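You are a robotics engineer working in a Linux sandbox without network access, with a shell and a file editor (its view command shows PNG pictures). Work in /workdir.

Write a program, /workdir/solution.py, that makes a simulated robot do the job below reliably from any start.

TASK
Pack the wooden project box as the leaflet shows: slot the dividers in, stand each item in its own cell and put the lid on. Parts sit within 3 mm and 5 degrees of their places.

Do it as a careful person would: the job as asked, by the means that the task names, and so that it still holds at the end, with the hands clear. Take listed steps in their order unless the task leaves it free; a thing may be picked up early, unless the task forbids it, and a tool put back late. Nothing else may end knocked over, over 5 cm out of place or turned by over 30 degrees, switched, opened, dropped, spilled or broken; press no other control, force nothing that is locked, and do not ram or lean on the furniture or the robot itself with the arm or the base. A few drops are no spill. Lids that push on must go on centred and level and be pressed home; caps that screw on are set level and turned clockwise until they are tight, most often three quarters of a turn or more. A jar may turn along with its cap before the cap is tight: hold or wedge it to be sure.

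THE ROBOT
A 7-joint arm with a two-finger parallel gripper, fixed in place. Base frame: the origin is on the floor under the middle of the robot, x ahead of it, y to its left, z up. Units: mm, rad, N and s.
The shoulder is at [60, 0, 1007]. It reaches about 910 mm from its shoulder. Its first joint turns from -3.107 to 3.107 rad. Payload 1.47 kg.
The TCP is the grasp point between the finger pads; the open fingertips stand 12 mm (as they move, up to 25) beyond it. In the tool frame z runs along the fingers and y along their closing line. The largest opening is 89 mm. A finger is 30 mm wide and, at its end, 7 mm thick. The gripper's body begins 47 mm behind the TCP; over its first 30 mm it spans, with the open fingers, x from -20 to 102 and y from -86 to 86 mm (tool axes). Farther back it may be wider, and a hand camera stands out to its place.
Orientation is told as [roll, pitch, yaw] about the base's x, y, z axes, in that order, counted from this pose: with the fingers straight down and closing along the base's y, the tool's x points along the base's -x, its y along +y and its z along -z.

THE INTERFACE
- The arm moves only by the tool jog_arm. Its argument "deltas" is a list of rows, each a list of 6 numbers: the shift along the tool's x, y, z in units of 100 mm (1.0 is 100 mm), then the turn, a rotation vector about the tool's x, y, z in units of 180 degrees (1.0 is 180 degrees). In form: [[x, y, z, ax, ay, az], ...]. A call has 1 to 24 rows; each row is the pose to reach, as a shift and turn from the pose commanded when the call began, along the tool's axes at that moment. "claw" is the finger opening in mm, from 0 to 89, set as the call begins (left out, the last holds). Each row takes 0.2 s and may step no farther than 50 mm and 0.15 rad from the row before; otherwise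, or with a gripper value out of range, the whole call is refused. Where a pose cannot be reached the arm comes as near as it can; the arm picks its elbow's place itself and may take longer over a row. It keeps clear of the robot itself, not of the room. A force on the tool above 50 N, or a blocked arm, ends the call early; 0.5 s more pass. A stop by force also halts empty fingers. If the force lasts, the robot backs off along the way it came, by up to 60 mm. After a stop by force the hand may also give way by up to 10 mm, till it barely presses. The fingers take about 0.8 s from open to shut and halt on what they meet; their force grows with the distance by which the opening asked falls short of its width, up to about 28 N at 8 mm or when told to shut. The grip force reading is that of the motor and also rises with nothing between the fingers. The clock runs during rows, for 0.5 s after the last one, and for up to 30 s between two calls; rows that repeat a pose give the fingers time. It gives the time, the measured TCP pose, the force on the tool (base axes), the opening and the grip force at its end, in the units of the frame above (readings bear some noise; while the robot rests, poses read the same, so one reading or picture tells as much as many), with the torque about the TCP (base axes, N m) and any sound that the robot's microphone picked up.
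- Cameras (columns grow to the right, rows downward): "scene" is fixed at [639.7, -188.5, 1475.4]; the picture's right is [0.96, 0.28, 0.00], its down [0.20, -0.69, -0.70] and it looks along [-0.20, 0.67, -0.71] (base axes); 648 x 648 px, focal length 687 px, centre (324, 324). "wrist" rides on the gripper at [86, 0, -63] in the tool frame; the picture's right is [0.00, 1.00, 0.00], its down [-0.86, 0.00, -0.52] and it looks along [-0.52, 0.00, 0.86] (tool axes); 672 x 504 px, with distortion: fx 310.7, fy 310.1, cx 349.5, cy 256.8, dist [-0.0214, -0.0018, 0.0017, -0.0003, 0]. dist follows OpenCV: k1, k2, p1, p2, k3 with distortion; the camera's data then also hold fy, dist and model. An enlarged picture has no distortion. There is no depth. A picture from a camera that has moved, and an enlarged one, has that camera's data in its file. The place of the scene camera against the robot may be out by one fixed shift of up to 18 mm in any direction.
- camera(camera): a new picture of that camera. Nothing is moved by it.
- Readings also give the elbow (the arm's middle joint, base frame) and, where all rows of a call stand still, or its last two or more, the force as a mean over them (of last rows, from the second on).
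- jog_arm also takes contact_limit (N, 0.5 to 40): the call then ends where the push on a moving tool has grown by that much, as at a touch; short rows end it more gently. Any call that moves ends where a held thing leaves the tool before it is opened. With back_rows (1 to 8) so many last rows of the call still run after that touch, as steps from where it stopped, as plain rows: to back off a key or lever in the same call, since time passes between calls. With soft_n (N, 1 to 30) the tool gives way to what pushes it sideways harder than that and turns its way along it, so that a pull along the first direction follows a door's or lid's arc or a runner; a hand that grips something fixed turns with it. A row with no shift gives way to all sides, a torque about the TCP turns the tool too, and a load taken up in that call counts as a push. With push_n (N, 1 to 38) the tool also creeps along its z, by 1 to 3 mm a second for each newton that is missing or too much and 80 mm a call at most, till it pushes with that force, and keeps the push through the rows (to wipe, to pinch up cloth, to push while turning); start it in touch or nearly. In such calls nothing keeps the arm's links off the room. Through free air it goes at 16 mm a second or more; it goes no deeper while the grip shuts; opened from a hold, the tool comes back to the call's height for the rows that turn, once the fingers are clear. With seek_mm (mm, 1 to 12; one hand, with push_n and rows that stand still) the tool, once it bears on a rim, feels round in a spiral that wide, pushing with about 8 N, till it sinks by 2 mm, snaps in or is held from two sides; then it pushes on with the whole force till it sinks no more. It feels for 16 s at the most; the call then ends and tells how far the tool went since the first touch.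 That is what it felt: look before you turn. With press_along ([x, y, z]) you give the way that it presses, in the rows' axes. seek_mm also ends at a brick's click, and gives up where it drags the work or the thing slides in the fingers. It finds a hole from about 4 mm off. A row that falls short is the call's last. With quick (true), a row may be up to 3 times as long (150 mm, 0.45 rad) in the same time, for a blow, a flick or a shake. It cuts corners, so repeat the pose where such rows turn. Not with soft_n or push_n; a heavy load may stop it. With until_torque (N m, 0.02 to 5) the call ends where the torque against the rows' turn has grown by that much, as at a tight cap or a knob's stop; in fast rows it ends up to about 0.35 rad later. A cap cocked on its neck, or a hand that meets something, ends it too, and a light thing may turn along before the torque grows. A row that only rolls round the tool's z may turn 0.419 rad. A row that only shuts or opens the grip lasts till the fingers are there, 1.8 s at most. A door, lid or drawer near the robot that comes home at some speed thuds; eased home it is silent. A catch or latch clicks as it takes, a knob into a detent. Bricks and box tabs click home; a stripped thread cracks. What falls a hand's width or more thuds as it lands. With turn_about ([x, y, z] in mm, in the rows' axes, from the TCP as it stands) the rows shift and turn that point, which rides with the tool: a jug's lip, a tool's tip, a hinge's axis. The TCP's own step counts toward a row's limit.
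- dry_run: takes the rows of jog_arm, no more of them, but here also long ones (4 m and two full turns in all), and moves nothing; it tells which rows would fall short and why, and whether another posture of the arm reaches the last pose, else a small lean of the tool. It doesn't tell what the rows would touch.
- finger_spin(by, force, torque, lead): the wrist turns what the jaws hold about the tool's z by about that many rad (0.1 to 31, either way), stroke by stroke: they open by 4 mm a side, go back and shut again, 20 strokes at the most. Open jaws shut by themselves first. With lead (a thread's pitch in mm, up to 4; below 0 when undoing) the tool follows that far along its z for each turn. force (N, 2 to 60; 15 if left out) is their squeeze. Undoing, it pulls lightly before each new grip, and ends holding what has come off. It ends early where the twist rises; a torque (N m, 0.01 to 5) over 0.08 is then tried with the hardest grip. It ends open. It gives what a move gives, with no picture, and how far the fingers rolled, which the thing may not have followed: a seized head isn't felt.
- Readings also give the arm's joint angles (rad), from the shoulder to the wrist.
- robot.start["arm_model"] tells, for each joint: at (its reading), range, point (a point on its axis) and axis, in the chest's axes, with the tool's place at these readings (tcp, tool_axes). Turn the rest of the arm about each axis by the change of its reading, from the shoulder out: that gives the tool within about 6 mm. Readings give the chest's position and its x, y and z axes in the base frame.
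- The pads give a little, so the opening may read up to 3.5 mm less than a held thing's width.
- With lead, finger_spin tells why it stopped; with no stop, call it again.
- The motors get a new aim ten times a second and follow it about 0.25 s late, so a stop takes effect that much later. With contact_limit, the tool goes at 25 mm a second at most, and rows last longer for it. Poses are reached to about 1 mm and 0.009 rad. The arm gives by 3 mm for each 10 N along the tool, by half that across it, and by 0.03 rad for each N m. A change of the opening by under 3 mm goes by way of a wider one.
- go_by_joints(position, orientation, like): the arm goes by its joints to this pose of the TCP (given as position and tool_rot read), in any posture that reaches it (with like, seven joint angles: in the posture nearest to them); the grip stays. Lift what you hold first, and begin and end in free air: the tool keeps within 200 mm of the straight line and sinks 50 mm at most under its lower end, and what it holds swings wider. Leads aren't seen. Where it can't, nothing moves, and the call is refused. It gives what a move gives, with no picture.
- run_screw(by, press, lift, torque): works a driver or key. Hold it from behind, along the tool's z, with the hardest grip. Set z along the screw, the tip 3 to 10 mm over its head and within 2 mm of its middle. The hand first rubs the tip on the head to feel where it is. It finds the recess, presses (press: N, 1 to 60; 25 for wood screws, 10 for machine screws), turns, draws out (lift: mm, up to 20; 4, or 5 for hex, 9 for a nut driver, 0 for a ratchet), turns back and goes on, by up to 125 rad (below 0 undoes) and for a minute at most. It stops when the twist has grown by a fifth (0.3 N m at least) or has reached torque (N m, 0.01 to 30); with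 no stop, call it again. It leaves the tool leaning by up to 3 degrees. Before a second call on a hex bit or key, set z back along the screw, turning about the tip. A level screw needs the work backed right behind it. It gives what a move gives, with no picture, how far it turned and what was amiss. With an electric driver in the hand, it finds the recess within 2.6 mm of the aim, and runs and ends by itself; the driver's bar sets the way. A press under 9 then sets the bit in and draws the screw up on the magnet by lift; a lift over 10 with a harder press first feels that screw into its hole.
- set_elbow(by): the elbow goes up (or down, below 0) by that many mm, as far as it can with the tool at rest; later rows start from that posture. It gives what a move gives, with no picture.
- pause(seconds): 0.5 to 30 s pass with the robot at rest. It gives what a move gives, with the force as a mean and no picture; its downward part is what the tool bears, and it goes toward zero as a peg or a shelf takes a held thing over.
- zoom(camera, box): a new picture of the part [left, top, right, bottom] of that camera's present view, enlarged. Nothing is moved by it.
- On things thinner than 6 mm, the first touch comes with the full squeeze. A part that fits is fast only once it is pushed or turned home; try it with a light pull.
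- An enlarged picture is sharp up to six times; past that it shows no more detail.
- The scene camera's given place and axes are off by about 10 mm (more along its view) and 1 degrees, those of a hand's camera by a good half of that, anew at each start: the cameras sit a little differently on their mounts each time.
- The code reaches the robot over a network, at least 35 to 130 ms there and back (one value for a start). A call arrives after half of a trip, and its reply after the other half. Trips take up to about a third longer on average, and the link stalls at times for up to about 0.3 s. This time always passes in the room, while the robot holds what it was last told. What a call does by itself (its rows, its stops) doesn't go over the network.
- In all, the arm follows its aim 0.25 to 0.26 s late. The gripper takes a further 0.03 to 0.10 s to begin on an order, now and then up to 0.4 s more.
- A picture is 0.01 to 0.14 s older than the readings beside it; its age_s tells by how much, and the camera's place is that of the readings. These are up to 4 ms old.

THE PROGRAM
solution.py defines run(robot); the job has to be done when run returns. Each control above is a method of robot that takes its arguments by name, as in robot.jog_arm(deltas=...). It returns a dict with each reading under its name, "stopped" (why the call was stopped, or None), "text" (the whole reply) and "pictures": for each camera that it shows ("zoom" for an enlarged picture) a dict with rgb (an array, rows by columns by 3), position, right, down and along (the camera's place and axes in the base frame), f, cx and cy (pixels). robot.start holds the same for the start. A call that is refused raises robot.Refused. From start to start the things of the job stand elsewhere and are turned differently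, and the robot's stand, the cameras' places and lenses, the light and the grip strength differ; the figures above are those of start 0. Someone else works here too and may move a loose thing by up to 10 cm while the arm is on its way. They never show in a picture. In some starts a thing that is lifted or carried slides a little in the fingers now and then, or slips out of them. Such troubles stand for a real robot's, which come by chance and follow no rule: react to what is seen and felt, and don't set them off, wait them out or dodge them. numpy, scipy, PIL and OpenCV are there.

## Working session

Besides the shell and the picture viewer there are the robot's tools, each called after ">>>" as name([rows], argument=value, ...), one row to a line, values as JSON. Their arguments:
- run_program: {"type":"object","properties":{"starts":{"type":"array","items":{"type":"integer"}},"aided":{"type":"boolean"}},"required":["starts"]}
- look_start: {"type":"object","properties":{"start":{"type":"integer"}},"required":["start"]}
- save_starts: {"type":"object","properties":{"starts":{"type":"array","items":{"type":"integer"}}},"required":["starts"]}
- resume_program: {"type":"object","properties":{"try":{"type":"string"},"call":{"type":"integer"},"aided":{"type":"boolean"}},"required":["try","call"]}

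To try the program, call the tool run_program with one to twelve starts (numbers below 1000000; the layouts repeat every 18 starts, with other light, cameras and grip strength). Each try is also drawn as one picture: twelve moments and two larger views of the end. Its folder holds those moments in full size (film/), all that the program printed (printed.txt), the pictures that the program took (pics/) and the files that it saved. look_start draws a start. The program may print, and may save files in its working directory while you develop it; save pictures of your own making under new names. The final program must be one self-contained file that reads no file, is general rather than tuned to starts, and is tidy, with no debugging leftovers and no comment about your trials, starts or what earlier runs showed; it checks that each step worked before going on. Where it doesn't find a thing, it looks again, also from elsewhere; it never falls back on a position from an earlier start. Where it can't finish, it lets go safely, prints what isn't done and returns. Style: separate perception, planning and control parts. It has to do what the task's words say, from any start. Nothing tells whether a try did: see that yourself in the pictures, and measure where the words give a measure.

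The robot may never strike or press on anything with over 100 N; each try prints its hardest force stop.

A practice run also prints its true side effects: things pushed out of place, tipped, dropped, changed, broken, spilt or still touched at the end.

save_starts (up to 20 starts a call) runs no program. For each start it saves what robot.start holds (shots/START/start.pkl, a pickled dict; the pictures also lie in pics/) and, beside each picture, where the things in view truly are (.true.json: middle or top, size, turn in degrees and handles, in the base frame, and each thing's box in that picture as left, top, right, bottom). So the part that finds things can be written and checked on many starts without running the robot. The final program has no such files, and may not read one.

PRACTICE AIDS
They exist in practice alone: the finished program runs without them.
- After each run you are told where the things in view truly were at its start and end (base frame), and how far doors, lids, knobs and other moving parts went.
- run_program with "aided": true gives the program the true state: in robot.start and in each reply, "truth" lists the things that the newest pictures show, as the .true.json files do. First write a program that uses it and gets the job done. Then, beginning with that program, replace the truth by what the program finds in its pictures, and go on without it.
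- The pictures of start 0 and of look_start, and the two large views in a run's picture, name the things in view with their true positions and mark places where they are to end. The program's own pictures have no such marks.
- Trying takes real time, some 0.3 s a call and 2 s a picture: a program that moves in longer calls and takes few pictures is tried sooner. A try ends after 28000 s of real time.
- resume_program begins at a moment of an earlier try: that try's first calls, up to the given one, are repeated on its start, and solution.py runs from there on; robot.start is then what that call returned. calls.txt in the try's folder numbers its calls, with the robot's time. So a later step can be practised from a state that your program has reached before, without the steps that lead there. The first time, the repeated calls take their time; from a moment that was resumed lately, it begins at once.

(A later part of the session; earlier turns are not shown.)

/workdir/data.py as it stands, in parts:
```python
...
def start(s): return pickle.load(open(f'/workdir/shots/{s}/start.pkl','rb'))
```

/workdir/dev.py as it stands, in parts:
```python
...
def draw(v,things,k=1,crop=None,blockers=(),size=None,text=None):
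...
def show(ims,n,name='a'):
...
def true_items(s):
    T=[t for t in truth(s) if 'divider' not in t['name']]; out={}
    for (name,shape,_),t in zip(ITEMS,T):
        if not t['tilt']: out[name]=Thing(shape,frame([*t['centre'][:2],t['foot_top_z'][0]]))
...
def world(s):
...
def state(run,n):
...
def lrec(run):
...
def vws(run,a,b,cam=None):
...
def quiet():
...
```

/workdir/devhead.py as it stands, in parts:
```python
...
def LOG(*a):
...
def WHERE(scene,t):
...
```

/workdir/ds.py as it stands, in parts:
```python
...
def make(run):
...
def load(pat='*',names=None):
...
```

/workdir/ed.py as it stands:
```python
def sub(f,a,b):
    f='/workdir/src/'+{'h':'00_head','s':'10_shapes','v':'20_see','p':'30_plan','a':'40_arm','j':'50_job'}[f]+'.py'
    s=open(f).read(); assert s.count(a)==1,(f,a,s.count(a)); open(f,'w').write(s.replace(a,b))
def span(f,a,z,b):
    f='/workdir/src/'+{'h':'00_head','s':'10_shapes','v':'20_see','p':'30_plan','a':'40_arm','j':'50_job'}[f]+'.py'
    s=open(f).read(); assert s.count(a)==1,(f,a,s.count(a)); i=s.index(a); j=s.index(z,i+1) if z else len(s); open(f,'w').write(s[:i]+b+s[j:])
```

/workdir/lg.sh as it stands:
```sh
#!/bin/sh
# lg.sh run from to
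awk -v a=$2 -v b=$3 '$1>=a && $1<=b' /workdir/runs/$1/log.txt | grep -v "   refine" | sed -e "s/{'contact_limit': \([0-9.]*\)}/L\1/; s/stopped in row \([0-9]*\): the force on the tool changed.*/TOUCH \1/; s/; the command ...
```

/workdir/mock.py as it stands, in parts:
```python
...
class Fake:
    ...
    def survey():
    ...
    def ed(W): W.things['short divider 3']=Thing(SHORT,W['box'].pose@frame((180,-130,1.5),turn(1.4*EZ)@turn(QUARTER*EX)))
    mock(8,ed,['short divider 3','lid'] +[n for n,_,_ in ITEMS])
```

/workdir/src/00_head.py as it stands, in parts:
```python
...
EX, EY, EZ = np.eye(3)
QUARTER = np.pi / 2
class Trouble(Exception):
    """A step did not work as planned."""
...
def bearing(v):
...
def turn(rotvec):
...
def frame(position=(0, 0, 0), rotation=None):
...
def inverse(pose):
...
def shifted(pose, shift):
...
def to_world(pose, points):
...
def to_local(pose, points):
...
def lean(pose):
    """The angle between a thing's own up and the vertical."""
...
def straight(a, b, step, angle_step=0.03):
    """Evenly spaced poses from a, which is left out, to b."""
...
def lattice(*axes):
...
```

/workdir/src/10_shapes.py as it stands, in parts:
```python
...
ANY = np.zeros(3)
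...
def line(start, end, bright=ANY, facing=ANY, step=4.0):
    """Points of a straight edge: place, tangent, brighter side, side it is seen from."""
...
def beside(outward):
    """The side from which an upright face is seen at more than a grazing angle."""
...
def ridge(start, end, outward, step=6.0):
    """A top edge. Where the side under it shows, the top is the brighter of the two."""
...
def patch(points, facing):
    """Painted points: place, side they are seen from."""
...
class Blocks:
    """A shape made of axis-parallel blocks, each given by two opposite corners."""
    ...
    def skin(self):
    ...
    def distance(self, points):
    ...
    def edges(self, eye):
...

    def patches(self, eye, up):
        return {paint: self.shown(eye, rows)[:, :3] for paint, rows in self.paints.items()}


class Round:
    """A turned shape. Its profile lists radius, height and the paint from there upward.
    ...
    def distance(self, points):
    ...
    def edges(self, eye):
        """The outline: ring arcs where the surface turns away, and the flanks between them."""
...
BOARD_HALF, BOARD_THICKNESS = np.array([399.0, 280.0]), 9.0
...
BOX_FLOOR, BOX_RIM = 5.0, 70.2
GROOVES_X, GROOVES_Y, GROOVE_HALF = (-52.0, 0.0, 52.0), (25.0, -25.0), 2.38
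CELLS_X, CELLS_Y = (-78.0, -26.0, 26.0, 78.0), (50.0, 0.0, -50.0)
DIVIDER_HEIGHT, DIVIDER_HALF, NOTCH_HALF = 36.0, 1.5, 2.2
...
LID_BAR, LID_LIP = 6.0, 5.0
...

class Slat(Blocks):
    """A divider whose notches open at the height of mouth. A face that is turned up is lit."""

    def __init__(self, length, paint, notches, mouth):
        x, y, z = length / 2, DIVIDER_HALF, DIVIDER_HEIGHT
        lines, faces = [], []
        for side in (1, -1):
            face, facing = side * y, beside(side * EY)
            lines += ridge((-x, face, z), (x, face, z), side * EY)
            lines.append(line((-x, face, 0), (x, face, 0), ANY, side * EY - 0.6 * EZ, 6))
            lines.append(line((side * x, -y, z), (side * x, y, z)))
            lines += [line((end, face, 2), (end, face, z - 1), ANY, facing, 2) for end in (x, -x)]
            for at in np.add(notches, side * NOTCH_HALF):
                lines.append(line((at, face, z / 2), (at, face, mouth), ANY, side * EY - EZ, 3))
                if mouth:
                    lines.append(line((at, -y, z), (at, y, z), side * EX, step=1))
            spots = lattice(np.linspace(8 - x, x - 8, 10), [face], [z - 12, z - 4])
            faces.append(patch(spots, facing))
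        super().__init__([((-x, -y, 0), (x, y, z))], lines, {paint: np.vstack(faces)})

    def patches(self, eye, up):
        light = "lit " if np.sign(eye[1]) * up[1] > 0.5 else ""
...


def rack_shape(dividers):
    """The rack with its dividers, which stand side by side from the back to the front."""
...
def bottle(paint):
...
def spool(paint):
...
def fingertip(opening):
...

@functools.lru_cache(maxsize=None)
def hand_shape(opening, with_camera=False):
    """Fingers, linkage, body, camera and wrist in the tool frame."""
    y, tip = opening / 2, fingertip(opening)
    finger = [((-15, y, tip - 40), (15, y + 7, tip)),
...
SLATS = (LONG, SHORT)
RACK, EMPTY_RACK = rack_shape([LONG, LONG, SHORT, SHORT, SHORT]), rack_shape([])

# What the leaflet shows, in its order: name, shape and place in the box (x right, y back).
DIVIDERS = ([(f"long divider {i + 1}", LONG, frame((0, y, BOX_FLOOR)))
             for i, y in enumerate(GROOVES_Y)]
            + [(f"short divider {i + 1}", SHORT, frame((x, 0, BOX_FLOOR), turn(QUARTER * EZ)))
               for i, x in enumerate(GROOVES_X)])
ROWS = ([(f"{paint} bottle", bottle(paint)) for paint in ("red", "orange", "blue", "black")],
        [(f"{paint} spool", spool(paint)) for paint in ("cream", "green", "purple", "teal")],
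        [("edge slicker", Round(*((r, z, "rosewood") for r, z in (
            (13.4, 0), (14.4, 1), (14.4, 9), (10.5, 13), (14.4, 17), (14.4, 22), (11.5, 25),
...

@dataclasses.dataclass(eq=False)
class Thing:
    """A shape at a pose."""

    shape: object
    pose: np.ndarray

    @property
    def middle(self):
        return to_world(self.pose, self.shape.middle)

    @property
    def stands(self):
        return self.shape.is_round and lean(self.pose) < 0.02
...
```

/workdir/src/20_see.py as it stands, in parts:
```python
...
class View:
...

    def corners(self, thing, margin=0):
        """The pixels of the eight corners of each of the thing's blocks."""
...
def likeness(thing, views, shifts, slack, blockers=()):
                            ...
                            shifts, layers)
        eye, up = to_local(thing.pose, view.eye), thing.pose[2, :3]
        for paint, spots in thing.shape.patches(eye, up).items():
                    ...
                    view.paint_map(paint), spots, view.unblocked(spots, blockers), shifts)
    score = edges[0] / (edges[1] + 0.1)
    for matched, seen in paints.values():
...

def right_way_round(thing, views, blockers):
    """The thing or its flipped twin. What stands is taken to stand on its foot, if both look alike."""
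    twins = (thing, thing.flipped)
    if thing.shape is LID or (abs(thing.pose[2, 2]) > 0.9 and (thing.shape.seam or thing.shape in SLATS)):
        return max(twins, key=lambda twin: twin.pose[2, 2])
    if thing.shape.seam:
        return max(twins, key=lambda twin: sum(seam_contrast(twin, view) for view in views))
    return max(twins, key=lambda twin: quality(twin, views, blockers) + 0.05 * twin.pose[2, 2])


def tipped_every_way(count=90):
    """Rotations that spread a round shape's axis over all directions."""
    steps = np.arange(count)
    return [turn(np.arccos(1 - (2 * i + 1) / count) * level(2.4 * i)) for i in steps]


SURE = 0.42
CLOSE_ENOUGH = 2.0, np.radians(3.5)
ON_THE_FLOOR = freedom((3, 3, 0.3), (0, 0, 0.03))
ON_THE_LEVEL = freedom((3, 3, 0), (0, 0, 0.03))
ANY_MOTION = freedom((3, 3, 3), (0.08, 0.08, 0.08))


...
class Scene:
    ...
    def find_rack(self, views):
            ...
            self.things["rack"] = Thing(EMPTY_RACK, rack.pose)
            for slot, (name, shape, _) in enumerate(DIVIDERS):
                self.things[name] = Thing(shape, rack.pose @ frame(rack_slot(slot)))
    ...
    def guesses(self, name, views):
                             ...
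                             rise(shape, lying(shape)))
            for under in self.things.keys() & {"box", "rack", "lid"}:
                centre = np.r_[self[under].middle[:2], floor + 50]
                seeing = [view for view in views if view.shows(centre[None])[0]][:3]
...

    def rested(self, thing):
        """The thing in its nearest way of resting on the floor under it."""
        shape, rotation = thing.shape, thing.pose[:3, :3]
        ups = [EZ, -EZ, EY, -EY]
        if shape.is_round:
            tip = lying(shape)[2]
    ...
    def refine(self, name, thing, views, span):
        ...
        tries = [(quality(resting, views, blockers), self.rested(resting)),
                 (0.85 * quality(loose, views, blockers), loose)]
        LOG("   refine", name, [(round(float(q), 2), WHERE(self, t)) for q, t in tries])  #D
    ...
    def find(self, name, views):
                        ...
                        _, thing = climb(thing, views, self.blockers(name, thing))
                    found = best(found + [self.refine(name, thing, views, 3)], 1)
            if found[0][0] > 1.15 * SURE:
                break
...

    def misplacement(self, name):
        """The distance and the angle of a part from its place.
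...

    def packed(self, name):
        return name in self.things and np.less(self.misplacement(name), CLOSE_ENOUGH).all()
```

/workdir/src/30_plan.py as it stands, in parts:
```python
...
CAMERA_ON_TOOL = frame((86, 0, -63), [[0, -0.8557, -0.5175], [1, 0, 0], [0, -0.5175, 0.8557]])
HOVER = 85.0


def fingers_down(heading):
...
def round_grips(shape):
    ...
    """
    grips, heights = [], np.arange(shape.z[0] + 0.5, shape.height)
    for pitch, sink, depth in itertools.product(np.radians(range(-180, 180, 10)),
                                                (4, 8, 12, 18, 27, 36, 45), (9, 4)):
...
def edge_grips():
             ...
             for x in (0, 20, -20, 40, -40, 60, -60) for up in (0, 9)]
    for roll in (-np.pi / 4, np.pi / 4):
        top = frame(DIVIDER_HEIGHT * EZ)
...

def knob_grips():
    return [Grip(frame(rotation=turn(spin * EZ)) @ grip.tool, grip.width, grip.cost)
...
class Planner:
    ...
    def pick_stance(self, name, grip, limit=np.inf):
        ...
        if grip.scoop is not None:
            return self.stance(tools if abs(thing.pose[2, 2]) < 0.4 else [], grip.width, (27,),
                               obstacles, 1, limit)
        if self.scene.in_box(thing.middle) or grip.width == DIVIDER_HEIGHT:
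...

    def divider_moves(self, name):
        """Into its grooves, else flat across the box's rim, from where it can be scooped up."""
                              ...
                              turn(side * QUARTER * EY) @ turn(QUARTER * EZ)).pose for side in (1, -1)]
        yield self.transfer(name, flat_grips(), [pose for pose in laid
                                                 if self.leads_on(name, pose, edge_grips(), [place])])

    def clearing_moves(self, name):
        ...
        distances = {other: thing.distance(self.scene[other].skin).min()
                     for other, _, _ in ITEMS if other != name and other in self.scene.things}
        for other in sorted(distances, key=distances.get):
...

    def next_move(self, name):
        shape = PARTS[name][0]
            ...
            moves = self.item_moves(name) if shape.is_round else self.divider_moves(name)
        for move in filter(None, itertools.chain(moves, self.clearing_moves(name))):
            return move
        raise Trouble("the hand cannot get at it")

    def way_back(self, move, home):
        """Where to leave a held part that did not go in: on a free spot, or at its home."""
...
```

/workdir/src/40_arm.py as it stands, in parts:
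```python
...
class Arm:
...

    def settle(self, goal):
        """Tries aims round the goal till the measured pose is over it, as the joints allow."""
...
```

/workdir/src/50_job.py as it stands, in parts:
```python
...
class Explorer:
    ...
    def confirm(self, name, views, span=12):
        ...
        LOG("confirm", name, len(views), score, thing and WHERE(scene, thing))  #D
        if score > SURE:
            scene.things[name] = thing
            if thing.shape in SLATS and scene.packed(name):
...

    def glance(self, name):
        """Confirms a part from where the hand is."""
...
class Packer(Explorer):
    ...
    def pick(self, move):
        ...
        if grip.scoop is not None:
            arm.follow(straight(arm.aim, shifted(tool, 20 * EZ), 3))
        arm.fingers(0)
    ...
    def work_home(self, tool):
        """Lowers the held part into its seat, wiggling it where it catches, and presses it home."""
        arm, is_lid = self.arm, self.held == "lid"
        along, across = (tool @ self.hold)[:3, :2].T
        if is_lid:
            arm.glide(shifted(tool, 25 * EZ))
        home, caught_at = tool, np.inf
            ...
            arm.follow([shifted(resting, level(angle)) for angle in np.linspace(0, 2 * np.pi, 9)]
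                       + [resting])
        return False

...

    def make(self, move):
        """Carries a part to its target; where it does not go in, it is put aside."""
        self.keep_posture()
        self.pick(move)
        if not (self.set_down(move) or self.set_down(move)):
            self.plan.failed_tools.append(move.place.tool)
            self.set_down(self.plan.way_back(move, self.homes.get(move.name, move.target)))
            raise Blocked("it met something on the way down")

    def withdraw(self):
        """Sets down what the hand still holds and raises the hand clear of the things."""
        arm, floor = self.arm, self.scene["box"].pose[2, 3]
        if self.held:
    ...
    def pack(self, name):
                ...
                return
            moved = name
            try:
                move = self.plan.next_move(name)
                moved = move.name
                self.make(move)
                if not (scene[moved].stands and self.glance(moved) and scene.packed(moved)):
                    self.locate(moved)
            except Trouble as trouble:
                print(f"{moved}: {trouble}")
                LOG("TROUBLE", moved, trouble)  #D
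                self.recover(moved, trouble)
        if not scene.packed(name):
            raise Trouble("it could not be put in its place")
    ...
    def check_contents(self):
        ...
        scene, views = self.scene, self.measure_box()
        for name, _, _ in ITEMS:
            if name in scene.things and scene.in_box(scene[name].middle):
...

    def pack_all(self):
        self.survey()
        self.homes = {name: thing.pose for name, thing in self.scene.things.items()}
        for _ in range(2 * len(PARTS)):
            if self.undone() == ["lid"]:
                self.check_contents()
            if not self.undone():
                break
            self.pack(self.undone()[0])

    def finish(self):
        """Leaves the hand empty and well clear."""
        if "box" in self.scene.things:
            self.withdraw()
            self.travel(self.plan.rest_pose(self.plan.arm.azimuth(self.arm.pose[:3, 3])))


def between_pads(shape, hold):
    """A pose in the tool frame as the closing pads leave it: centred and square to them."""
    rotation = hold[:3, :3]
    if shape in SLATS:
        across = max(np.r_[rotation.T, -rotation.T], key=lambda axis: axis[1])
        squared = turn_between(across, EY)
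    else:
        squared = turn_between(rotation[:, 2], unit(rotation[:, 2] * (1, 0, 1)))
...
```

View /workdir/v/a.png

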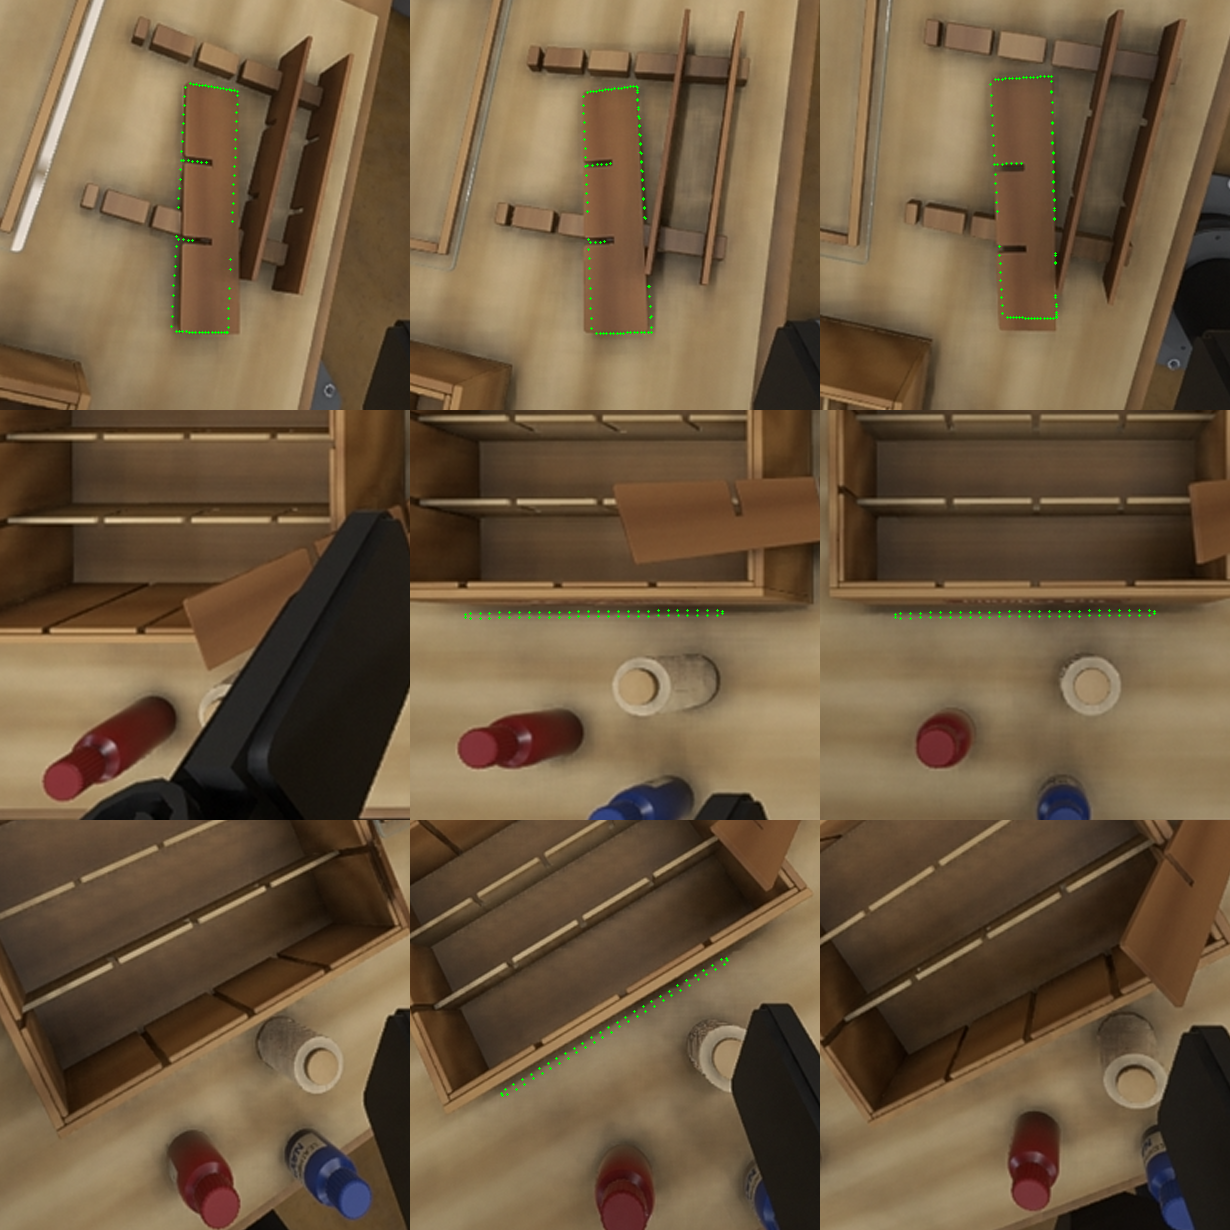

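```bash
cd /workdir && grep -n "misplacement\|CLOSE_ENOUGH" src/*.py && cat > e.py <<'E'
from ed import *
span('s','class Slat(','    def patches','''class Slat(Blocks):
    """A divider whose notches open at the height of mouth. A face that is turned up is lit."""

    def __init__(self, length, paint, notches, mouth):
        x, y, z = length / 2, DIVIDER_HALF, DIVIDER_HEIGHT
        outline, cuts, faces = [], [], []
        for side in (1, -1):
            face, facing = side * y, beside(side * EY)
            outline += ridge((-x, face, z), (x, face, z), side * EY)
            outline.append(line((-x, face, 0), (x, face, 0), ANY, side * EY - 0.6 * EZ, 6))
            outline.append(line((side * x, -y, z), (side * x, y, z)))
            outline += [line((end, face, 2), (end, face, z - 1), ANY, facing, 2) for end in (x, -x)]
            for at in np.add(notches, side * NOTCH_HALF):
                cuts.append(line((at, face, z / 2), (at, face, mouth), ANY, side * EY - EZ, 3))
                cuts.append(line((at, -y, mouth), (at, y, mouth), side * EX, (mouth - 1) * EZ, 1))
            spots = lattice(np.linspace(8 - x, x - 8, 10), [face], [z - 12, z - 4])
            faces.append(patch(spots, facing))
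        super().__init__([((-x, -y, 0), (x, y, z))], outline + cuts, {paint: np.vstack(faces)})
        self.notches = Blocks(self.blocks, cuts)

''')
span('v','def right_way_round','def tipped_every','''def right_way_round(thing, views, blockers):
    """The thing or its flipped twin. If both look alike, what stands is taken to be on its foot."""
    shape = thing.shape

    def evidence(twin):
        if shape is LID or (shape.seam or shape in SLATS) and abs(twin.pose[2, 2]) > 0.97:
            return twin.pose[2, 2]
        if shape.seam:
            return sum(seam_contrast(twin, view) for view in views)
        if shape in SLATS:
            return quality(Thing(shape.notches, twin.pose), views, blockers) or 0.3
        return quality(twin, views, blockers) + 0.05 * twin.pose[2, 2]

    return max(thing, thing.flipped, key=evidence)


def paint_in_sight(thing, views, blockers):
    return any(view.shows(spots, blockers).any()
               for view in views for spots in view.patches_of(thing).values())


''')
sub('v','''    def corners(self''','''    def patches_of(self, thing):
        """For each paint that the thing turns toward the camera, some points that bear it."""
        patches = thing.shape.patches(to_local(thing.pose, self.eye), thing.pose[2, :3])
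        return {paint: to_world(thing.pose, thinned(spots, 24))
                for paint, spots in patches.items() if len(spots)}

    def corners(self''')
span('v','        eye, up = to_local(thing.pose, view.eye)','    score = edges[0]','''        for paint, spots in view.patches_of(thing).items():
            paints[paint] = paints.get(paint, 0) + view.tally(
                view.paint_map(paint), spots, view.unblocked(spots, blockers), shifts)
''')
sub('v','''                 (0.85 * quality(loose, views, blockers), loose)]''','''                 ((0.92 if thing.shape in SLATS else 0.85) * quality(loose, views, blockers), loose)]''')
sub('v','''                    found = best(found + [self.refine(name, thing, views, 3)], 1)
''','''                    score, thing = self.refine(name, thing, views, 3)
                    if paint_in_sight(thing, views, self.blockers(name, thing)):
                        found = best(found + [(score, thing)], 1)
''')
sub('v','''            for under in self.things.keys() & {"box", "rack", "lid"}:
                centre = np.r_[self[under].middle[:2], floor + 50]''','''            for under in filter(None, map(self.things.get, ("box", "rack", "lid"))):
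                centre = np.r_[under.middle[:2], floor + 50]''')
span('v','    def misplacement',None,'''    def packed(self, name):
        """Whether a part is in its place. Of a divider in its grooves, the top edge tells all."""
        if name not in self.things:
            return False
        shape, pose = PARTS[name][0], inverse(self.place_of(name)) @ self[name].pose
        if shape in SLATS:
            off = (to_world(pose, DIVIDER_HEIGHT * EZ) - DIVIDER_HEIGHT * EZ) * (0.05, 1, 1)
            angle = max(np.linalg.norm(pose[1:3, 0]), lean(pose) - 0.3)
        else:
            off = to_world(pose, shape.middle) - shape.middle
            angle = np.hypot(lean(pose), 0 if shape.is_round else pose[1, 0])
        return np.linalg.norm(off) < CLOSE_ENOUGH and angle < TRUE_ENOUGH
''')
sub('v','CLOSE_ENOUGH = 2.0, np.radians(3.5)','CLOSE_ENOUGH, TRUE_ENOUGH = 2.0, np.radians(3.5)')
E
python3 e.py; (timeout 560 python3 fd.py 012_start1 012_start2 012_start4 > /tmp/a.txt 2>&1 &) ; cat > k.py <<'E'
from ds import *
quiet()
for run,k,W,V in load(names='divider'):
    t=W[k]; B=W.blockers(k); s,W.things[k]=W.refine(k,t,V,12)
    if s<.6 or not W.packed(k) or k[0]=='l': print(run,k,round(s,2),W.packed(k),WHERE(W,W[k]),[round(float(quality(Thing(t.shape.notches,x.pose),V,B)),2) for x in (t,t.flipped)])
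for run,n,k in (('012_start5',263,'long divider 2'),('012_start4',162,'short divider 1'),('012_start4',52,'long divider 1'),('012_start4',95,'long divider 2'),('012_start1',51,'long divider 1'),('012_start5',51,'long divider 1'),('012_start4',116,'short divider 1')):
    W,C=state(run,n); V=vws(run,n-4,n); t=W[k]; B=W.blockers(k); s,u=W.refine(k,t,V,12)
    print(run,k,round(s,2),WHERE(W,u),[round(float(quality(Thing(t.shape.notches,x.pose),V,B)),2) for x in (t,t.flipped)])
E
python3 k.py; sleep 60; sed 's/array//g' /tmp/a.txt
```

```text
src/20_see.py:428:CLOSE_ENOUGH = 2.0, np.radians(3.5)
src/20_see.py:622:    def misplacement(self, name):
src/20_see.py:634:        return name in self.things and np.less(self.misplacement(name), CLOSE_ENOUGH).all()
011_start20 long divider 1 0.69 True [-0.4 24.7 5.0] lean 0.0 yaw 0.0 [0.66, 0.09]
011_start20 long divider 2 0.78 True [0.1 -25.3 5.0] lean 0.0 yaw -0.2 [0.76, 0.06]
011_start24 long divider 1 0.81 True [-0.2 25.5 5.0] lean 0.0 yaw -0.1 [0.73, 0.32]
011_start24 long divider 2 0.81 True [-0.6 -25.4 5.0] lean 0.0 yaw -0.1 [0.62, 0.08]
012_start4 long divider 1 0.71 True [0.5 25.3 5.0] lean 0.0 yaw -0.0 [0.71, 0.07]
012_start4 long divider 2 0.8 True [-0.2 -25.2 5.0] lean 0.0 yaw -0.1 [0.78, 0.08]
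012_start5 long divider 1 0.79 True [-2.8 25.4 5.0] lean 0.0 yaw 0.1 [0.13, 0.06]
012_start7 long divider 1 0.68 True [-0.5 25.1 5.0] lean 0.0 yaw -0.2 [0.58, 0.08]
012_start5 long divider 2 0.67 [131.1 -13.5 0.5] lean 61.6 yaw 77.0 [0.7, 0.03]
012_start4 short divider 1 0.77 [219.0 -113.0 12.1] lean 91.6 yaw -168.1 [0.77, 0.03]
012_start4 long divider 1 0.71 [61.8 5.8 49.6] lean 25.2 yaw 179.9 [0.78, 0.34]
012_start4 long divider 2 0.69 [165.9 -64.1 44.6] lean 25.6 yaw -179.8 [0.76, 0.42]
012_start1 long divider 1 0.75 [76.0 -6.1 72.3] lean 89.6 yaw -56.8 [0.79, 0.01]
012_start5 long divider 1 0.75 [31.9 -7.9 44.0] lean 87.7 yaw 172.4 [0.8, 0.03]
012_start4 short divider 1 0.86 [259.8 -127.9 0.0] lean 0.0 yaw -0.0 [0.0, 0.03]
012_start1 45 long divider 1 3 [([91.,  4., 72.]), ([ 80.,  -3., 108.])] | 0.77 err 0 8s
012_start2 47 long divider 1 3 [([ 57., -13.,  71.]), ([ 73.,  -1., 107.])] | 0.76 err 1 8s
012_start4 46 long divider 1 3 [([54.,  5., 66.]), ([ 61.,   6., 109.])] | 0.72 err 2 8s
012_start4 89 long divider 2 3 [([175., -64.,  62.]), ([138., -64., 107.])] | 0.66 err 1 8s
012_start4 134 short divider 1 3 [([ 223., -131.,   12.]), ([ 218., -111.,  106.])] | 0.73 err 1 7s
012_start4 144 short divider 1 5 [([ 223., -131.,   12.])] | 0.71 err 1 12s
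012_start4 156 short divider 1 3 [([ 223., -131.,   12.])] | 0.71 err 2 7s
012_start4 282 short divider 1 2 [([119., -35.,  63.]), ([-52.,   6.,  93.]), ([-52.,   4.,  56.])] | none
```

```bash
cd /workdir && tail -4 /tmp/a.txt | sed 's/array//g'; cat > k.py <<'E'
from ds import *
import collections
quiet(); P=collections.defaultdict(list); N=collections.defaultdict(list); ims=[]
for run,k,W,V in load(names='bottle|spool|slicker|wax|tin|stamp|lid'):
    t=W[k]; B=W.blockers(k); s,W.things[k]=W.refine(k,t,V,12); P[k].append(round(float(s),2))
    if 'slicker' in k or 'stamp' in k or 'orange' in k: ims.append(draw(V[0],[W[k]],crop=(t.middle,45),size=260,blockers=B,text=f'{run} {s:.2f}'))
for run,k,W,V in load(names='short divider 3'):
    for n,sh,_ in ITEMS:
        t=Thing(sh,W.place_of(n))
        for v in V:
            if v.shows(t.skin[::50]).all(): N[n].append(round(float(W.refine(n,t,[v],12)[0]),2))
for k in P: print(k,sorted(P[k]),sorted(N[k])[-3:])
show(ims,5)
E
python3 k.py
```

```text
012_start4 144 short divider 1 5 [([ 223., -131.,   12.])] | 0.71 err 1 12s
012_start4 156 short divider 1 3 [([ 223., -131.,   12.])] | 0.71 err 2 7s
012_start4 282 short divider 1 2 [([119., -35.,  63.]), ([-52.,   6.,  93.]), ([-52.,   4.,  56.])] | none
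012_start4 296 short divider 1 5 [([119., -35.,  63.])] | none
red bottle [0.6, 0.64, 0.66, 0.66, 0.68, 0.68, 0.69] []
orange bottle [0.55, 0.58, 0.63, 0.63, 0.64, 0.64, 0.65] [0.06, 0.09]
cream spool [0.64, 0.65, 0.66, 0.66, 0.67, 0.67, 0.68, 0.71] [0.03]
green spool [0.45, 0.67, 0.69, 0.71, 0.72, 0.73, 0.74] [0.04, 0.21]
teal spool [0.55, 0.65, 0.69, 0.71, 0.72, 0.74] [0.02, 0.12]
edge slicker [0.52, 0.58, 0.59, 0.6, 0.61, 0.62, 0.62] []
beeswax stick [0.6, 0.69, 0.73, 0.76, 0.77] [0.08]
leather stamp [0.47, 0.51, 0.52, 0.53, 0.53] [0.01, 0.01]
blue bottle [0.55, 0.63, 0.64, 0.7] [0.03, 0.05]
black bottle [0.59, 0.61, 0.62, 0.63, 0.64] [0.09, 0.1]
purple spool [0.65, 0.67, 0.7, 0.7] [0.02, 0.18]
rivet tin [0.66, 0.83, 0.83] [0.02, 0.03]
lid [0.61, 0.65, 0.66] []
```

View /workdir/v/a.png

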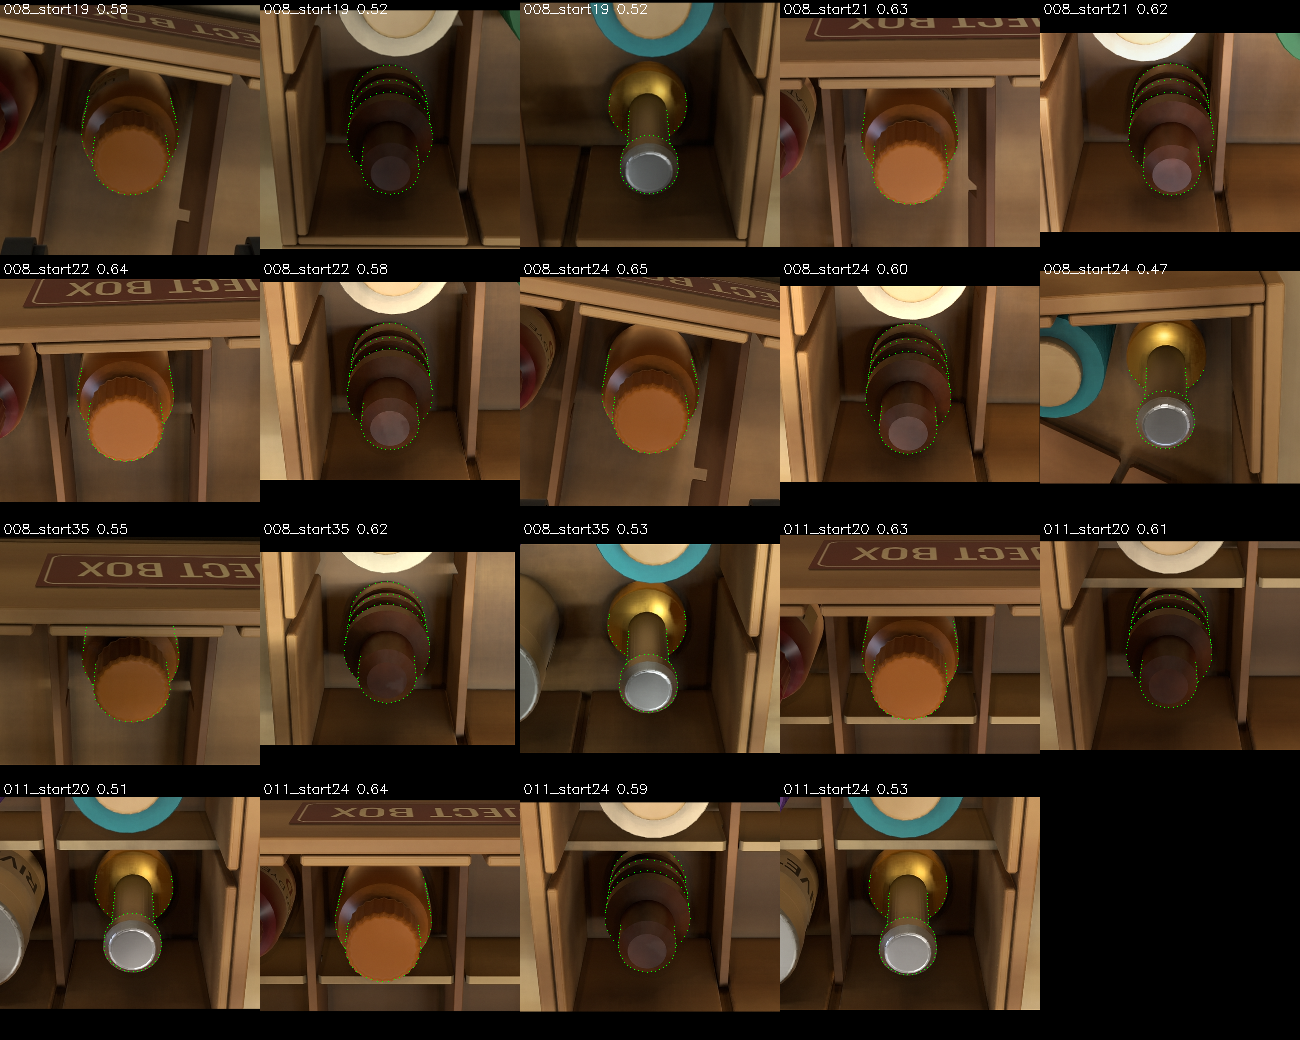

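```bash
cd /workdir && cat runs/012_start5/printed.txt | uniq | head -12; sh lg.sh 012_start5 168 174 | cut -c1-150; grep -ho "heard: [a-z, ]*" runs/*/log.txt | sort | uniq -c; cat > k.py <<'E'
from dev import *
L=lrec('012_start5'); last=None
for i,(a,kw,r) in enumerate(L[:200]):
    T=[t for t in r.get('truth',[]) if t['name']=='short divider']
    if len(T)==3:
        s=(T[0]['centre'],T[0]['yaw'])
        if s!=last: print(i,s,r.get('position')); last=s
print({t['name'] for a,kw,r in L for t in r.get('truth',[])})
E
python3 k.py
```

```text
DROP long divider 1 0.83
long divider 1: it slipped out of the fingers
long divider 1: the fingers met something
long divider 1: it met something on the way down
DROP long divider 2 0.36
long divider 2: it slipped out of the fingers
long divider 2: the hand cannot get at it
Stopped: it could not be put in its place
Not done: long divider 2, short divider 1, short divider 2, short divider 3, red bottle, orange bottle, blue bottle, black bottle, cream spool, green spool, purple spool, teal spool, edge slicker, beeswax stick, rivet tin, leather stamp, lid
168 jog 366.50 12 L4 [579.8 281.8 806.2] err [0.2 0. 1.3] [2. 1. 1.] F [-0.3 -0.9 1.7] [-0.01, -0.02, 0.02] w 2.90 25.30 TOUCH 3
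168 work [-3.89 -0.17 -13.92] 13.92
169 jog 368.30 6 [579.1 282.8 878.3] err [-0.5 1. 1.] [2. 1. 1.] F [0. 0.4 0.8] [0.01, -0.02, 0.01] w 2.90 25.30 
169 TROUBLE long divider 1 it met something on the way down
170 jog 372.10 24 L3 [580.3 282.2 817.5] err [0.7 0.4 -0.1] [2. 1. -1.] F [0.5 -1.4 -0.8] [0.02, -0.03, -0.02] w 2.90 25.20 TOUCH 16
171 jog 373.60 3 [580.1 282.3 817.7] err [0.5 0.5 0.1] [2. 1. -1.] F [-0.05 -0.11 0.18] [-0.01, 0.01, -0.03] w 10.70 0.00 
172 jog 375.40 6 [578.6 281.2 902.8] err [-1. -0.6 0.2] [2. 1. -1.] F [0.3 -0.8 -1.2] [0.04, 0.0, 0.01] w 10.70 0.00 
173 jog 380.20 21 [671.1 324.8 1042.] err [0.3 0.1 0.8] [-2. -3. -2.] F [0.7 0. 0.] [0.02, 0.0, 0.02] w 88.90 0.10 
      3 heard: thud 
      1 heard: thud thud
0 ([495.0, 191.0, 767.0], -45.0) [456.3, 78.0, 1007.7]
{'small dye bottle', 'long divider', 'edge slicker', 'short divider', 'waxed thread spool', 'rivet tin', 'beeswax stick'}
```

```bash
cd /workdir && cat > e.py <<'E'
from ed import *
# --- shapes
span('s','# What the leaflet shows','@dataclasses','''# What the leaflet shows: name, shape and place in the box (x right, y back), and the steps.
LONGS = [(f"long divider {i + 1}", LONG, frame((0, y, BOX_FLOOR))) for i, y in enumerate(GROOVES_Y)]
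SHORTS = [(f"short divider {i + 1}", SHORT, frame((x, 0, BOX_FLOOR), turn(QUARTER * EZ)))
          for i, x in enumerate(GROOVES_X)]
BOTTLES = [(f"{paint} bottle", bottle(paint)) for paint in ("red", "orange", "blue", "black")]
SPOOLS = [(f"{paint} spool", spool(paint)) for paint in ("cream", "green", "purple", "teal")]
SUNDRIES = [("edge slicker", SLICKER), ("beeswax stick", WAX), ("rivet tin", TIN),
            ("leather stamp", STAMP)]
ROWS = [[(name, shape, frame((x, y, BOX_FLOOR))) for (name, shape), x in zip(row, CELLS_X)]
        for row, y in zip((BOTTLES, SPOOLS, SUNDRIES), CELLS_Y)]
STEPS = [LONGS, SHORTS, *ROWS, [("lid", LID, frame((0, 0, BOX_RIM - LID_LIP)))]]
PARTS = {name: (shape, place) for step in STEPS for name, shape, place in step}
STEP_OF = {name: number for number, step in enumerate(STEPS) for name, _, _ in step}
ITEMS = [name for row in ROWS for name, _, _ in row]


''')
sub('s','''RACK, EMPTY_RACK = rack_shape([LONG, LONG, SHORT, SHORT, SHORT]), rack_shape([])
''','''RACK, EMPTY_RACK = rack_shape([LONG, LONG, SHORT, SHORT, SHORT]), rack_shape([])
SLICKER = Round(*((r, z, "rosewood") for r, z in (
    (13.4, 0), (14.4, 1), (14.4, 9), (10.5, 13), (14.4, 17), (14.4, 22), (11.5, 25), (14.4, 28),
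    (14.4, 35), (8.8, 41), (8.8, 56), (6, 59))))
WAX = Round((15, 0, "yellow"), (16, 1, "yellow"), (16, 53, "yellow"), (14, 55, "yellow"), seam=52.5)
TIN = Round((17, 0, "steel"), (17.9, 1, "steel"), (17.9, 53, "steel"), (17.2, 54, "steel"),
            seam=42, mirror=True)
STAMP = Round((14.7, 0, "brass"), (14.7, 7, "brass"), (7, 12, None), (7, 51, None),
              (8.8, 51, None), (8.8, 56, None), (6.5, 58, "steel"))
''')
sub('v','enumerate(DIVIDERS)','enumerate(LONGS + SHORTS)')
sub('v','''    def packed(self, name):
        """Whether a part is in its place. Of a divider in its grooves, the top edge tells all."""
        if name not in self.things:
            return False
        shape, pose = PARTS[name][0], inverse(self.place_of(name)) @ self[name].pose
''','''    def packed(self, name):
        return name in self.things and self.in_place(name, self[name])

    def in_place(self, name, thing):
        """Whether a thing is at a part's place. Of a divider in grooves, the top edge tells all."""
        shape, pose = thing.shape, inverse(self.place_of(name)) @ thing.pose
''')
# --- planning
sub('p','''@functools.lru_cache(maxsize=None)
def round_grips(shape):
    """Grips across a round shape, pitched about the closing line, the best first.
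''','''@dataclasses.dataclass
class Drag:
    """How the shut fingertips, pressing on a part, pull it to where there is more room."""

    name: str
    tool: np.ndarray
    shift: np.ndarray


@functools.lru_cache(maxsize=None)
def round_grips(shape):
    """Grips across a round shape, pitched about the closing line, or by its ends; the best first.
''')
sub('p','''    grips, heights = [], np.arange(shape.z[0] + 0.5, shape.height)
''','''    heights, length = np.arange(shape.z[0] + 0.5, shape.height), shape.height - shape.z[0]
    grips = [Grip(frame(shape.middle, turn(roll * EX) @ fingers_down(0))
                  @ frame((depth - fingertip(length)) * EZ), length, 3 - depth / 10)
             for roll in (QUARTER, -QUARTER) for depth in (9, 4)]
''')
span('p','    for roll in (-np.pi / 4, np.pi / 4):','def knob_grips','''    for side in (1, -1):
        scoop = (frame(DIVIDER_HEIGHT * EZ, turn(-side * np.pi / 4 * EX))
                 @ frame((0, side * (SCOOP_OPENING / 2 - 5.5), 0), fingers_down(0)))
        grips.append(Grip(tool, 2 * DIVIDER_HALF, 3, scoop))
    return grips


def flat_grips(shape):
    """Grips across a divider's height from either face, the tips about level with the other."""
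    grips = [Grip(frame((x, side * (fingertip(DIVIDER_HEIGHT) - depth), DIVIDER_HEIGHT / 2),
                        turn(-side * QUARTER * EX) @ fingers_down(0)),
                  DIVIDER_HEIGHT, abs(x) / 40 + (4 - depth) / 10)
             for x in range(-100, 101, 20) if abs(x) < shape.high[0]
             for depth in (4, 0.8) for side in (1, -1)]
    return sorted(grips, key=lambda grip: grip.cost)


''')
sub('p','HOVER = 85.0\n','HOVER = 85.0\nSCOOP_OPENING, SCOOP_LIFT = 38.0, 16.0\n')
sub('p','''            return self.stance(tools if abs(thing.pose[2, 2]) < 0.4 else [], grip.width, (27,),
                               obstacles, 1, limit)''','''            return self.stance(tools if abs(thing.pose[2, 1]) > 0.98 else [], grip.width,
                               (SCOOP_OPENING - grip.width,), obstacles, 1, limit)''')
sub('p','yield self.transfer(name, flat_grips(), [pose for pose in laid\n                                                 if self.leads_on(name, pose, edge_grips(), [place])])',
 'yield self.transfer(name, flat_grips(shape), [\n            pose for pose in laid if self.leads_on(name, pose, edge_grips(), [place])])')
sub('p','for other, _, _ in ITEMS if','for other in ITEMS if')
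sub('p','''    def next_move(self, name):''','''    def drags(self, name):
        """Ways to pull a part into the open: to where it can be gripped, else to more room."""
        thing, others = self.scene[name], self.scene.others(name, "board", "table")
        skin, board = thinned(thing.skin, 300), self.scene["board"].pose
        least, shifts = min(0, clearance(skin, others)) - 0.7, []
        for direction in map(level, np.radians(range(0, 360, 15)) + bearing(thing.pose[:, 0])):
            for length in range(5, 121, 5):
                room = clearance(skin + length * direction, others, 60)
                x, y, _ = to_local(board, thing.middle + length * direction)
                if room < least or abs(x) > BOARD_HALF[0] - 40 or abs(y) > BOARD_HALF[1] - 40:
                    break
                if length in (30, 50, 80, 120):
                    shifts.append((room - length / 10, length * direction))
        shifts = [shift for _, shift in best(shifts, 24)]
        if thing.shape in SLATS:
            flat = self.scene.rested(thing, (EY, -EY))
            yield from (self.drag(name, shift) for shift in shifts if self.leads_on(
                name, shifted(flat.pose, shift), flat_grips(thing.shape), self.across_rim(name)))
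        yield from (self.drag(name, shift) for shift in shifts)

    def drag(self, name, shift):
        """The best place for the fingertips on a part that they are to pull by this shift."""
        thing, obstacles = self.scene[name], self.scene.others(name)
        hand, skin, tools = hand_shape(0, True), thing.skin, []
        offsets = (0, 30, -30, 60, -60) if thing.shape in SLATS else (0,)
        for offset, heading in itertools.product(offsets, np.radians(range(0, 360, 45))):
            tool = frame(thing.middle + offset * thing.pose[:3, 0],
                         fingers_down(heading + bearing(thing.pose[:, 0])))
            under = (abs(to_local(tool, skin)[:, :2]) < (15, 7)).all(1)
            tool[2, 3] = skin[under, 2].max(initial=thing.middle[2]) + fingertip(0)
            swept = [to_world(tool, hand.skin[::3]) + share * shift for share in (0.3, 0.6, 1)]
            if under.any() and clearance(np.vstack(swept), obstacles, 2) > 1:
                tools.append(tool)
        stance = self.stance(tools[:8], 0, (0,), obstacles, 1)
        return stance and Drag(name, stance.tool, shift)

    def next_move(self, name):''')
sub('p','itertools.chain(moves, self.clearing_moves(name))):\n            return move\n        raise Trouble("the hand cannot get at it")','itertools.chain(moves, self.clearing_moves(name), self.drags(name))):\n            return move\n        return None')
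span('p','    def divider_moves','        yield self.transfer(name, flat','''    def across_rim(self, name):
        """The poses of a divider laid flat across the box's rim, its top toward the middle."""
        return [self.scene["box"].pose
                @ centred(PARTS[name][0], np.array([-side * 14, 0, BOX_RIM + DIVIDER_HALF]),
                          turn(side * QUARTER * EY) @ turn(QUARTER * EZ)).pose for side in (1, -1)]

    def divider_moves(self, name):
        """Into its grooves, else flat across the box's rim, from where it can be scooped up."""
        shape, place, laid = PARTS[name][0], self.scene.place_of(name), self.across_rim(name)
        yield self.transfer(name, edge_grips(), [place])
''')
span('p','        for move in filter(None, itertools.chain','    def way_back','''        moves = itertools.chain(moves, self.clearing_moves(name), self.drags(name))
        return next(filter(None, moves), None)

''')
sub('v','''    def rested(self, thing):
        """The thing in its nearest way of resting on the floor under it."""
        shape, rotation = thing.shape, thing.pose[:3, :3]
        ups = [EZ, -EZ, EY, -EY]
''','''    def rested(self, thing, ups=(EZ, -EZ, EY, -EY)):
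        """The thing in its nearest way of resting on the floor under it."""
        shape, rotation = thing.shape, thing.pose[:3, :3]
''')
# --- arm
sub('a','''    def settle(self''','''    def wipe(self, shift, push):
        """Moves sideways while the fingers keep pushing on what is under them."""
        self.follow([self.aim] * 5 + straight(self.aim, shifted(self.aim, shift), 6), push_n=push)
        self.aim, self.lost_track = self.pose, True

    def settle(self''')
# --- job
span('j','''        if score > SURE:
            scene.things[name] = thing''','    def glance','''        in_place = bool(score) and scene.in_place(name, thing)
        if score < (0.75 * SURE if in_place and thing.shape.is_round else SURE):
            return False
        seated = in_place and thing.shape in SLATS
        scene.things[name] = Thing(thing.shape, scene.place_of(name)) if seated else thing
        return True

''')
sub('j','shifted(tool, 20 * EZ), 3))','shifted(tool, SCOOP_LIFT * EZ), 3))')
sub('j','''        """Lowers the held part into its seat, wiggling it where it catches, and presses it home."""
''','''        """Lowers the held part into its seat, wiggling it where it catches, and presses it home.

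        Tells whether to let go. A divider that sticks in its grooves is let go, to be taken anew.
        """
''')
sub('j','''                       + [resting])
        return False''','''                       + [resting])
        return not is_lid and left < BOX_RIM - BOX_FLOOR - 10''')
sub('j','''    def make(self, move):
        """Carries a part to its target; where it does not go in, it is put aside."""
        self.keep_posture()
''','''    def drag(self, move):
        """Pulls a part along under the shut fingertips."""
        arm = self.arm
        LOG("move drag", move.name, to_local(self.scene["box"].pose, move.tool[:3, 3]), move.shift @ self.scene["box"].pose[:3, :3])  #D
        self.plan.failed_tools.append(move.tool)
        self.travel(shifted(move.tool, HOVER * EZ), 0)
        arm.glide(shifted(move.tool, 20 * EZ))
        if arm.feel(shifted(move.tool, -15 * EZ), 2.5, 2):
            raise Trouble("the fingertips did not meet it")
        arm.wipe(move.shift, 4)
        arm.glide(shifted(arm.aim, HOVER * EZ))
        thing = self.scene[move.name]
        self.scene.things[move.name] = Thing(thing.shape, shifted(thing.pose, move.shift))

    def carry(self, move):
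        """Carries a part to its target; where it does not go in, it is put aside."""
''')
span('j','            moved = name\n','        if not scene.packed(name):','''            move = self.plan.next_move(name)
            if move is None:
                raise Trouble("the hand cannot get at it")
            try:
                self.make(move)
            except Trouble as trouble:
                print(f"{move.name}: {trouble}")
                LOG("TROUBLE", move.name, trouble)  #D
                self.recover(move.name, trouble)
''')
sub('j','''    def withdraw(self):''','''    def make(self, move):
        """Makes a move and sees where it has left the part."""
        scene, name = self.scene, move.name
        self.keep_posture()
        if isinstance(move, Drag):
            self.drag(move)
        else:
            self.carry(move)
        if not (scene[name].stands and self.glance(name) and scene.packed(name)):
            self.locate(name)

    def withdraw(self):''')
sub('j','for name, _, _ in ITEMS:','for name in ITEMS:')
span('j','    def pack_all','    def finish','''    def pack_all(self):
        """Takes the leaflet's steps in order. A part that fails waits for the rest of its step."""
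        self.survey()
        self.homes = {name: thing.pose for name, thing in self.scene.things.items()}
        failures = dict.fromkeys(PARTS, 0)
        for _ in range(2 * len(PARTS)):
            if self.undone() == ["lid"]:
                self.check_contents()
            if not self.undone():
                break
            name = min(self.undone(), key=lambda part: (STEP_OF[part], failures[part]))
            if failures[name] == 3:
                raise Trouble(f"the {name} could not be packed")
            try:
                if failures[name]:
                    self.search_for(name)
                self.pack(name)
            except Trouble as trouble:
                print(f"{name}: {trouble}")
                LOG("TROUBLE!", name, trouble)  #D
                failures[name] += 1
                self.withdraw()

''')
sub('j','''    if shape in SLATS:
        across = max(''','''    if shape in SLATS or abs(rotation[1, 2]) > 0.9:
        across = max(''')
E
python3 e.py; sed -i 's/\[n for n,_,_ in ITEMS\]/ITEMS/' mock.py; sed -i 's/for (name,shape,_),t in zip(ITEMS,T)/for (name,shape,_),t in zip(sum(ROWS,[]),T)/' dev.py; cat > k.py <<'E'
from dev import *
W,C=state('012_start5',270); P=Planner(Kinematics(lrec('012_start5')[0][2]),W)
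t=time.time(); m=P.next_move('long divider 2'); print(time.time()-t,type(m))
def desc(m):
    B=W['box'].pose
    if m is None: return None
    return ('drag',to_local(B,m.tool[:3,3]).round(),(m.shift@B[:3,:3]).round()) if isinstance(m,Drag) else (m.name,m.grip.width,m.grip.tool[:3,3].round(),round(m.cost,1),WHERE(W,Thing(LONG,m.target)))
print(desc(m))
for s in (3,8):
  W=world(s); P=Planner(Kinematics(start(s)),W); B=W['box'].pose
  for n,pose in (('long divider 1',frame((150,-10,1.5),turn(QUARTER*EZ)@turn(-QUARTER*EX))),('short divider 1',frame((150,-10,1.5),turn(QUARTER*EZ)@turn(-QUARTER*EX))),('short divider 1',frame((124,-10,.5),turn(QUARTER*EZ)@turn(-.3*EX))),('short divider 1',P.across_rim('short divider 1')[0]),('red bottle',frame((-129,-30,16),turn(QUARTER*EZ)@turn(QUARTER*EY)))):
    old=W[n]; W.things[n]=Thing(PARTS[n][0],B@pose if pose[2,3]<200 else pose); t=time.time(); print(s,n,desc(P.next_move(n)),round(time.time()-t,1)); W.things[n]=old
W.things['short divider 1']=t=Thing(SHORT,P.across_rim('short divider 1')[0]); m=P.next_move('short divider 1')
H=Thing(hand_shape(38),m.pick.tool); print(H.distance(t.skin).min(), to_local(m.pick.tool,to_world(t.pose,36*EZ)))
E
python3 k.py
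```

```text
0.789240837097168 <class 'dev.Drag'>
('drag', array([146., -17.,  42.]), array([ -7., -29.,   0.]))
3 long divider 1 ('beeswax stick', np.float64(32.0), array([ 0.,  0., 59.]), np.float64(0.0), '[-327.0 -20.0 0.0] lean 0.0 yaw 105.0') 0.5
3 short divider 1 ('beeswax stick', np.float64(32.0), array([ 0.,  0., 59.]), np.float64(0.0), '[-327.0 -20.0 0.0] lean 0.0 yaw 105.0') 0.3
3 short divider 1 ('beeswax stick', np.float64(32.0), array([ 0.,  0., 59.]), np.float64(0.0), '[-327.0 -20.0 0.0] lean 0.0 yaw 105.0') 0.3
3 short divider 1 ('short divider 1', 3.0, array([ 0.,  0., 40.]), np.float64(6.6), '[-52.0 0.0 5.0] lean 0.0 yaw 90.0') 0.1
3 red bottle ('red bottle', np.float64(59.0), array([  0., -12.,  30.]), np.float64(2.9), '[-299.2 -70.0 16.1] lean 90.0 yaw 109.9') 33.2
8 long divider 1 ('long divider 1', 36.0, array([-100.,  -24.,   18.]), np.float64(4.4), '[32.0 0.0 71.7] lean 90.0 yaw 90.0') 0.4
8 short divider 1 ('drag', array([132., -40.,  28.]), array([  0., -50.,   0.])) 1.3
8 short divider 1 None 5.4
8 short divider 1 ('short divider 1', 3.0, array([ 0.,  0., 40.]), np.float64(6.6), '[-52.0 -0.0 5.0] lean 0.0 yaw 90.0') 0.1
8 red bottle ('blue bottle', np.float64(23.2), array([ 0.,  0., 71.]), np.float64(0.4), '[-267.0 -8.3 0.0] lean 0.0 yaw 95.0') 30.7
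4.439339828220147 [-0.  13.5  0. ]
```

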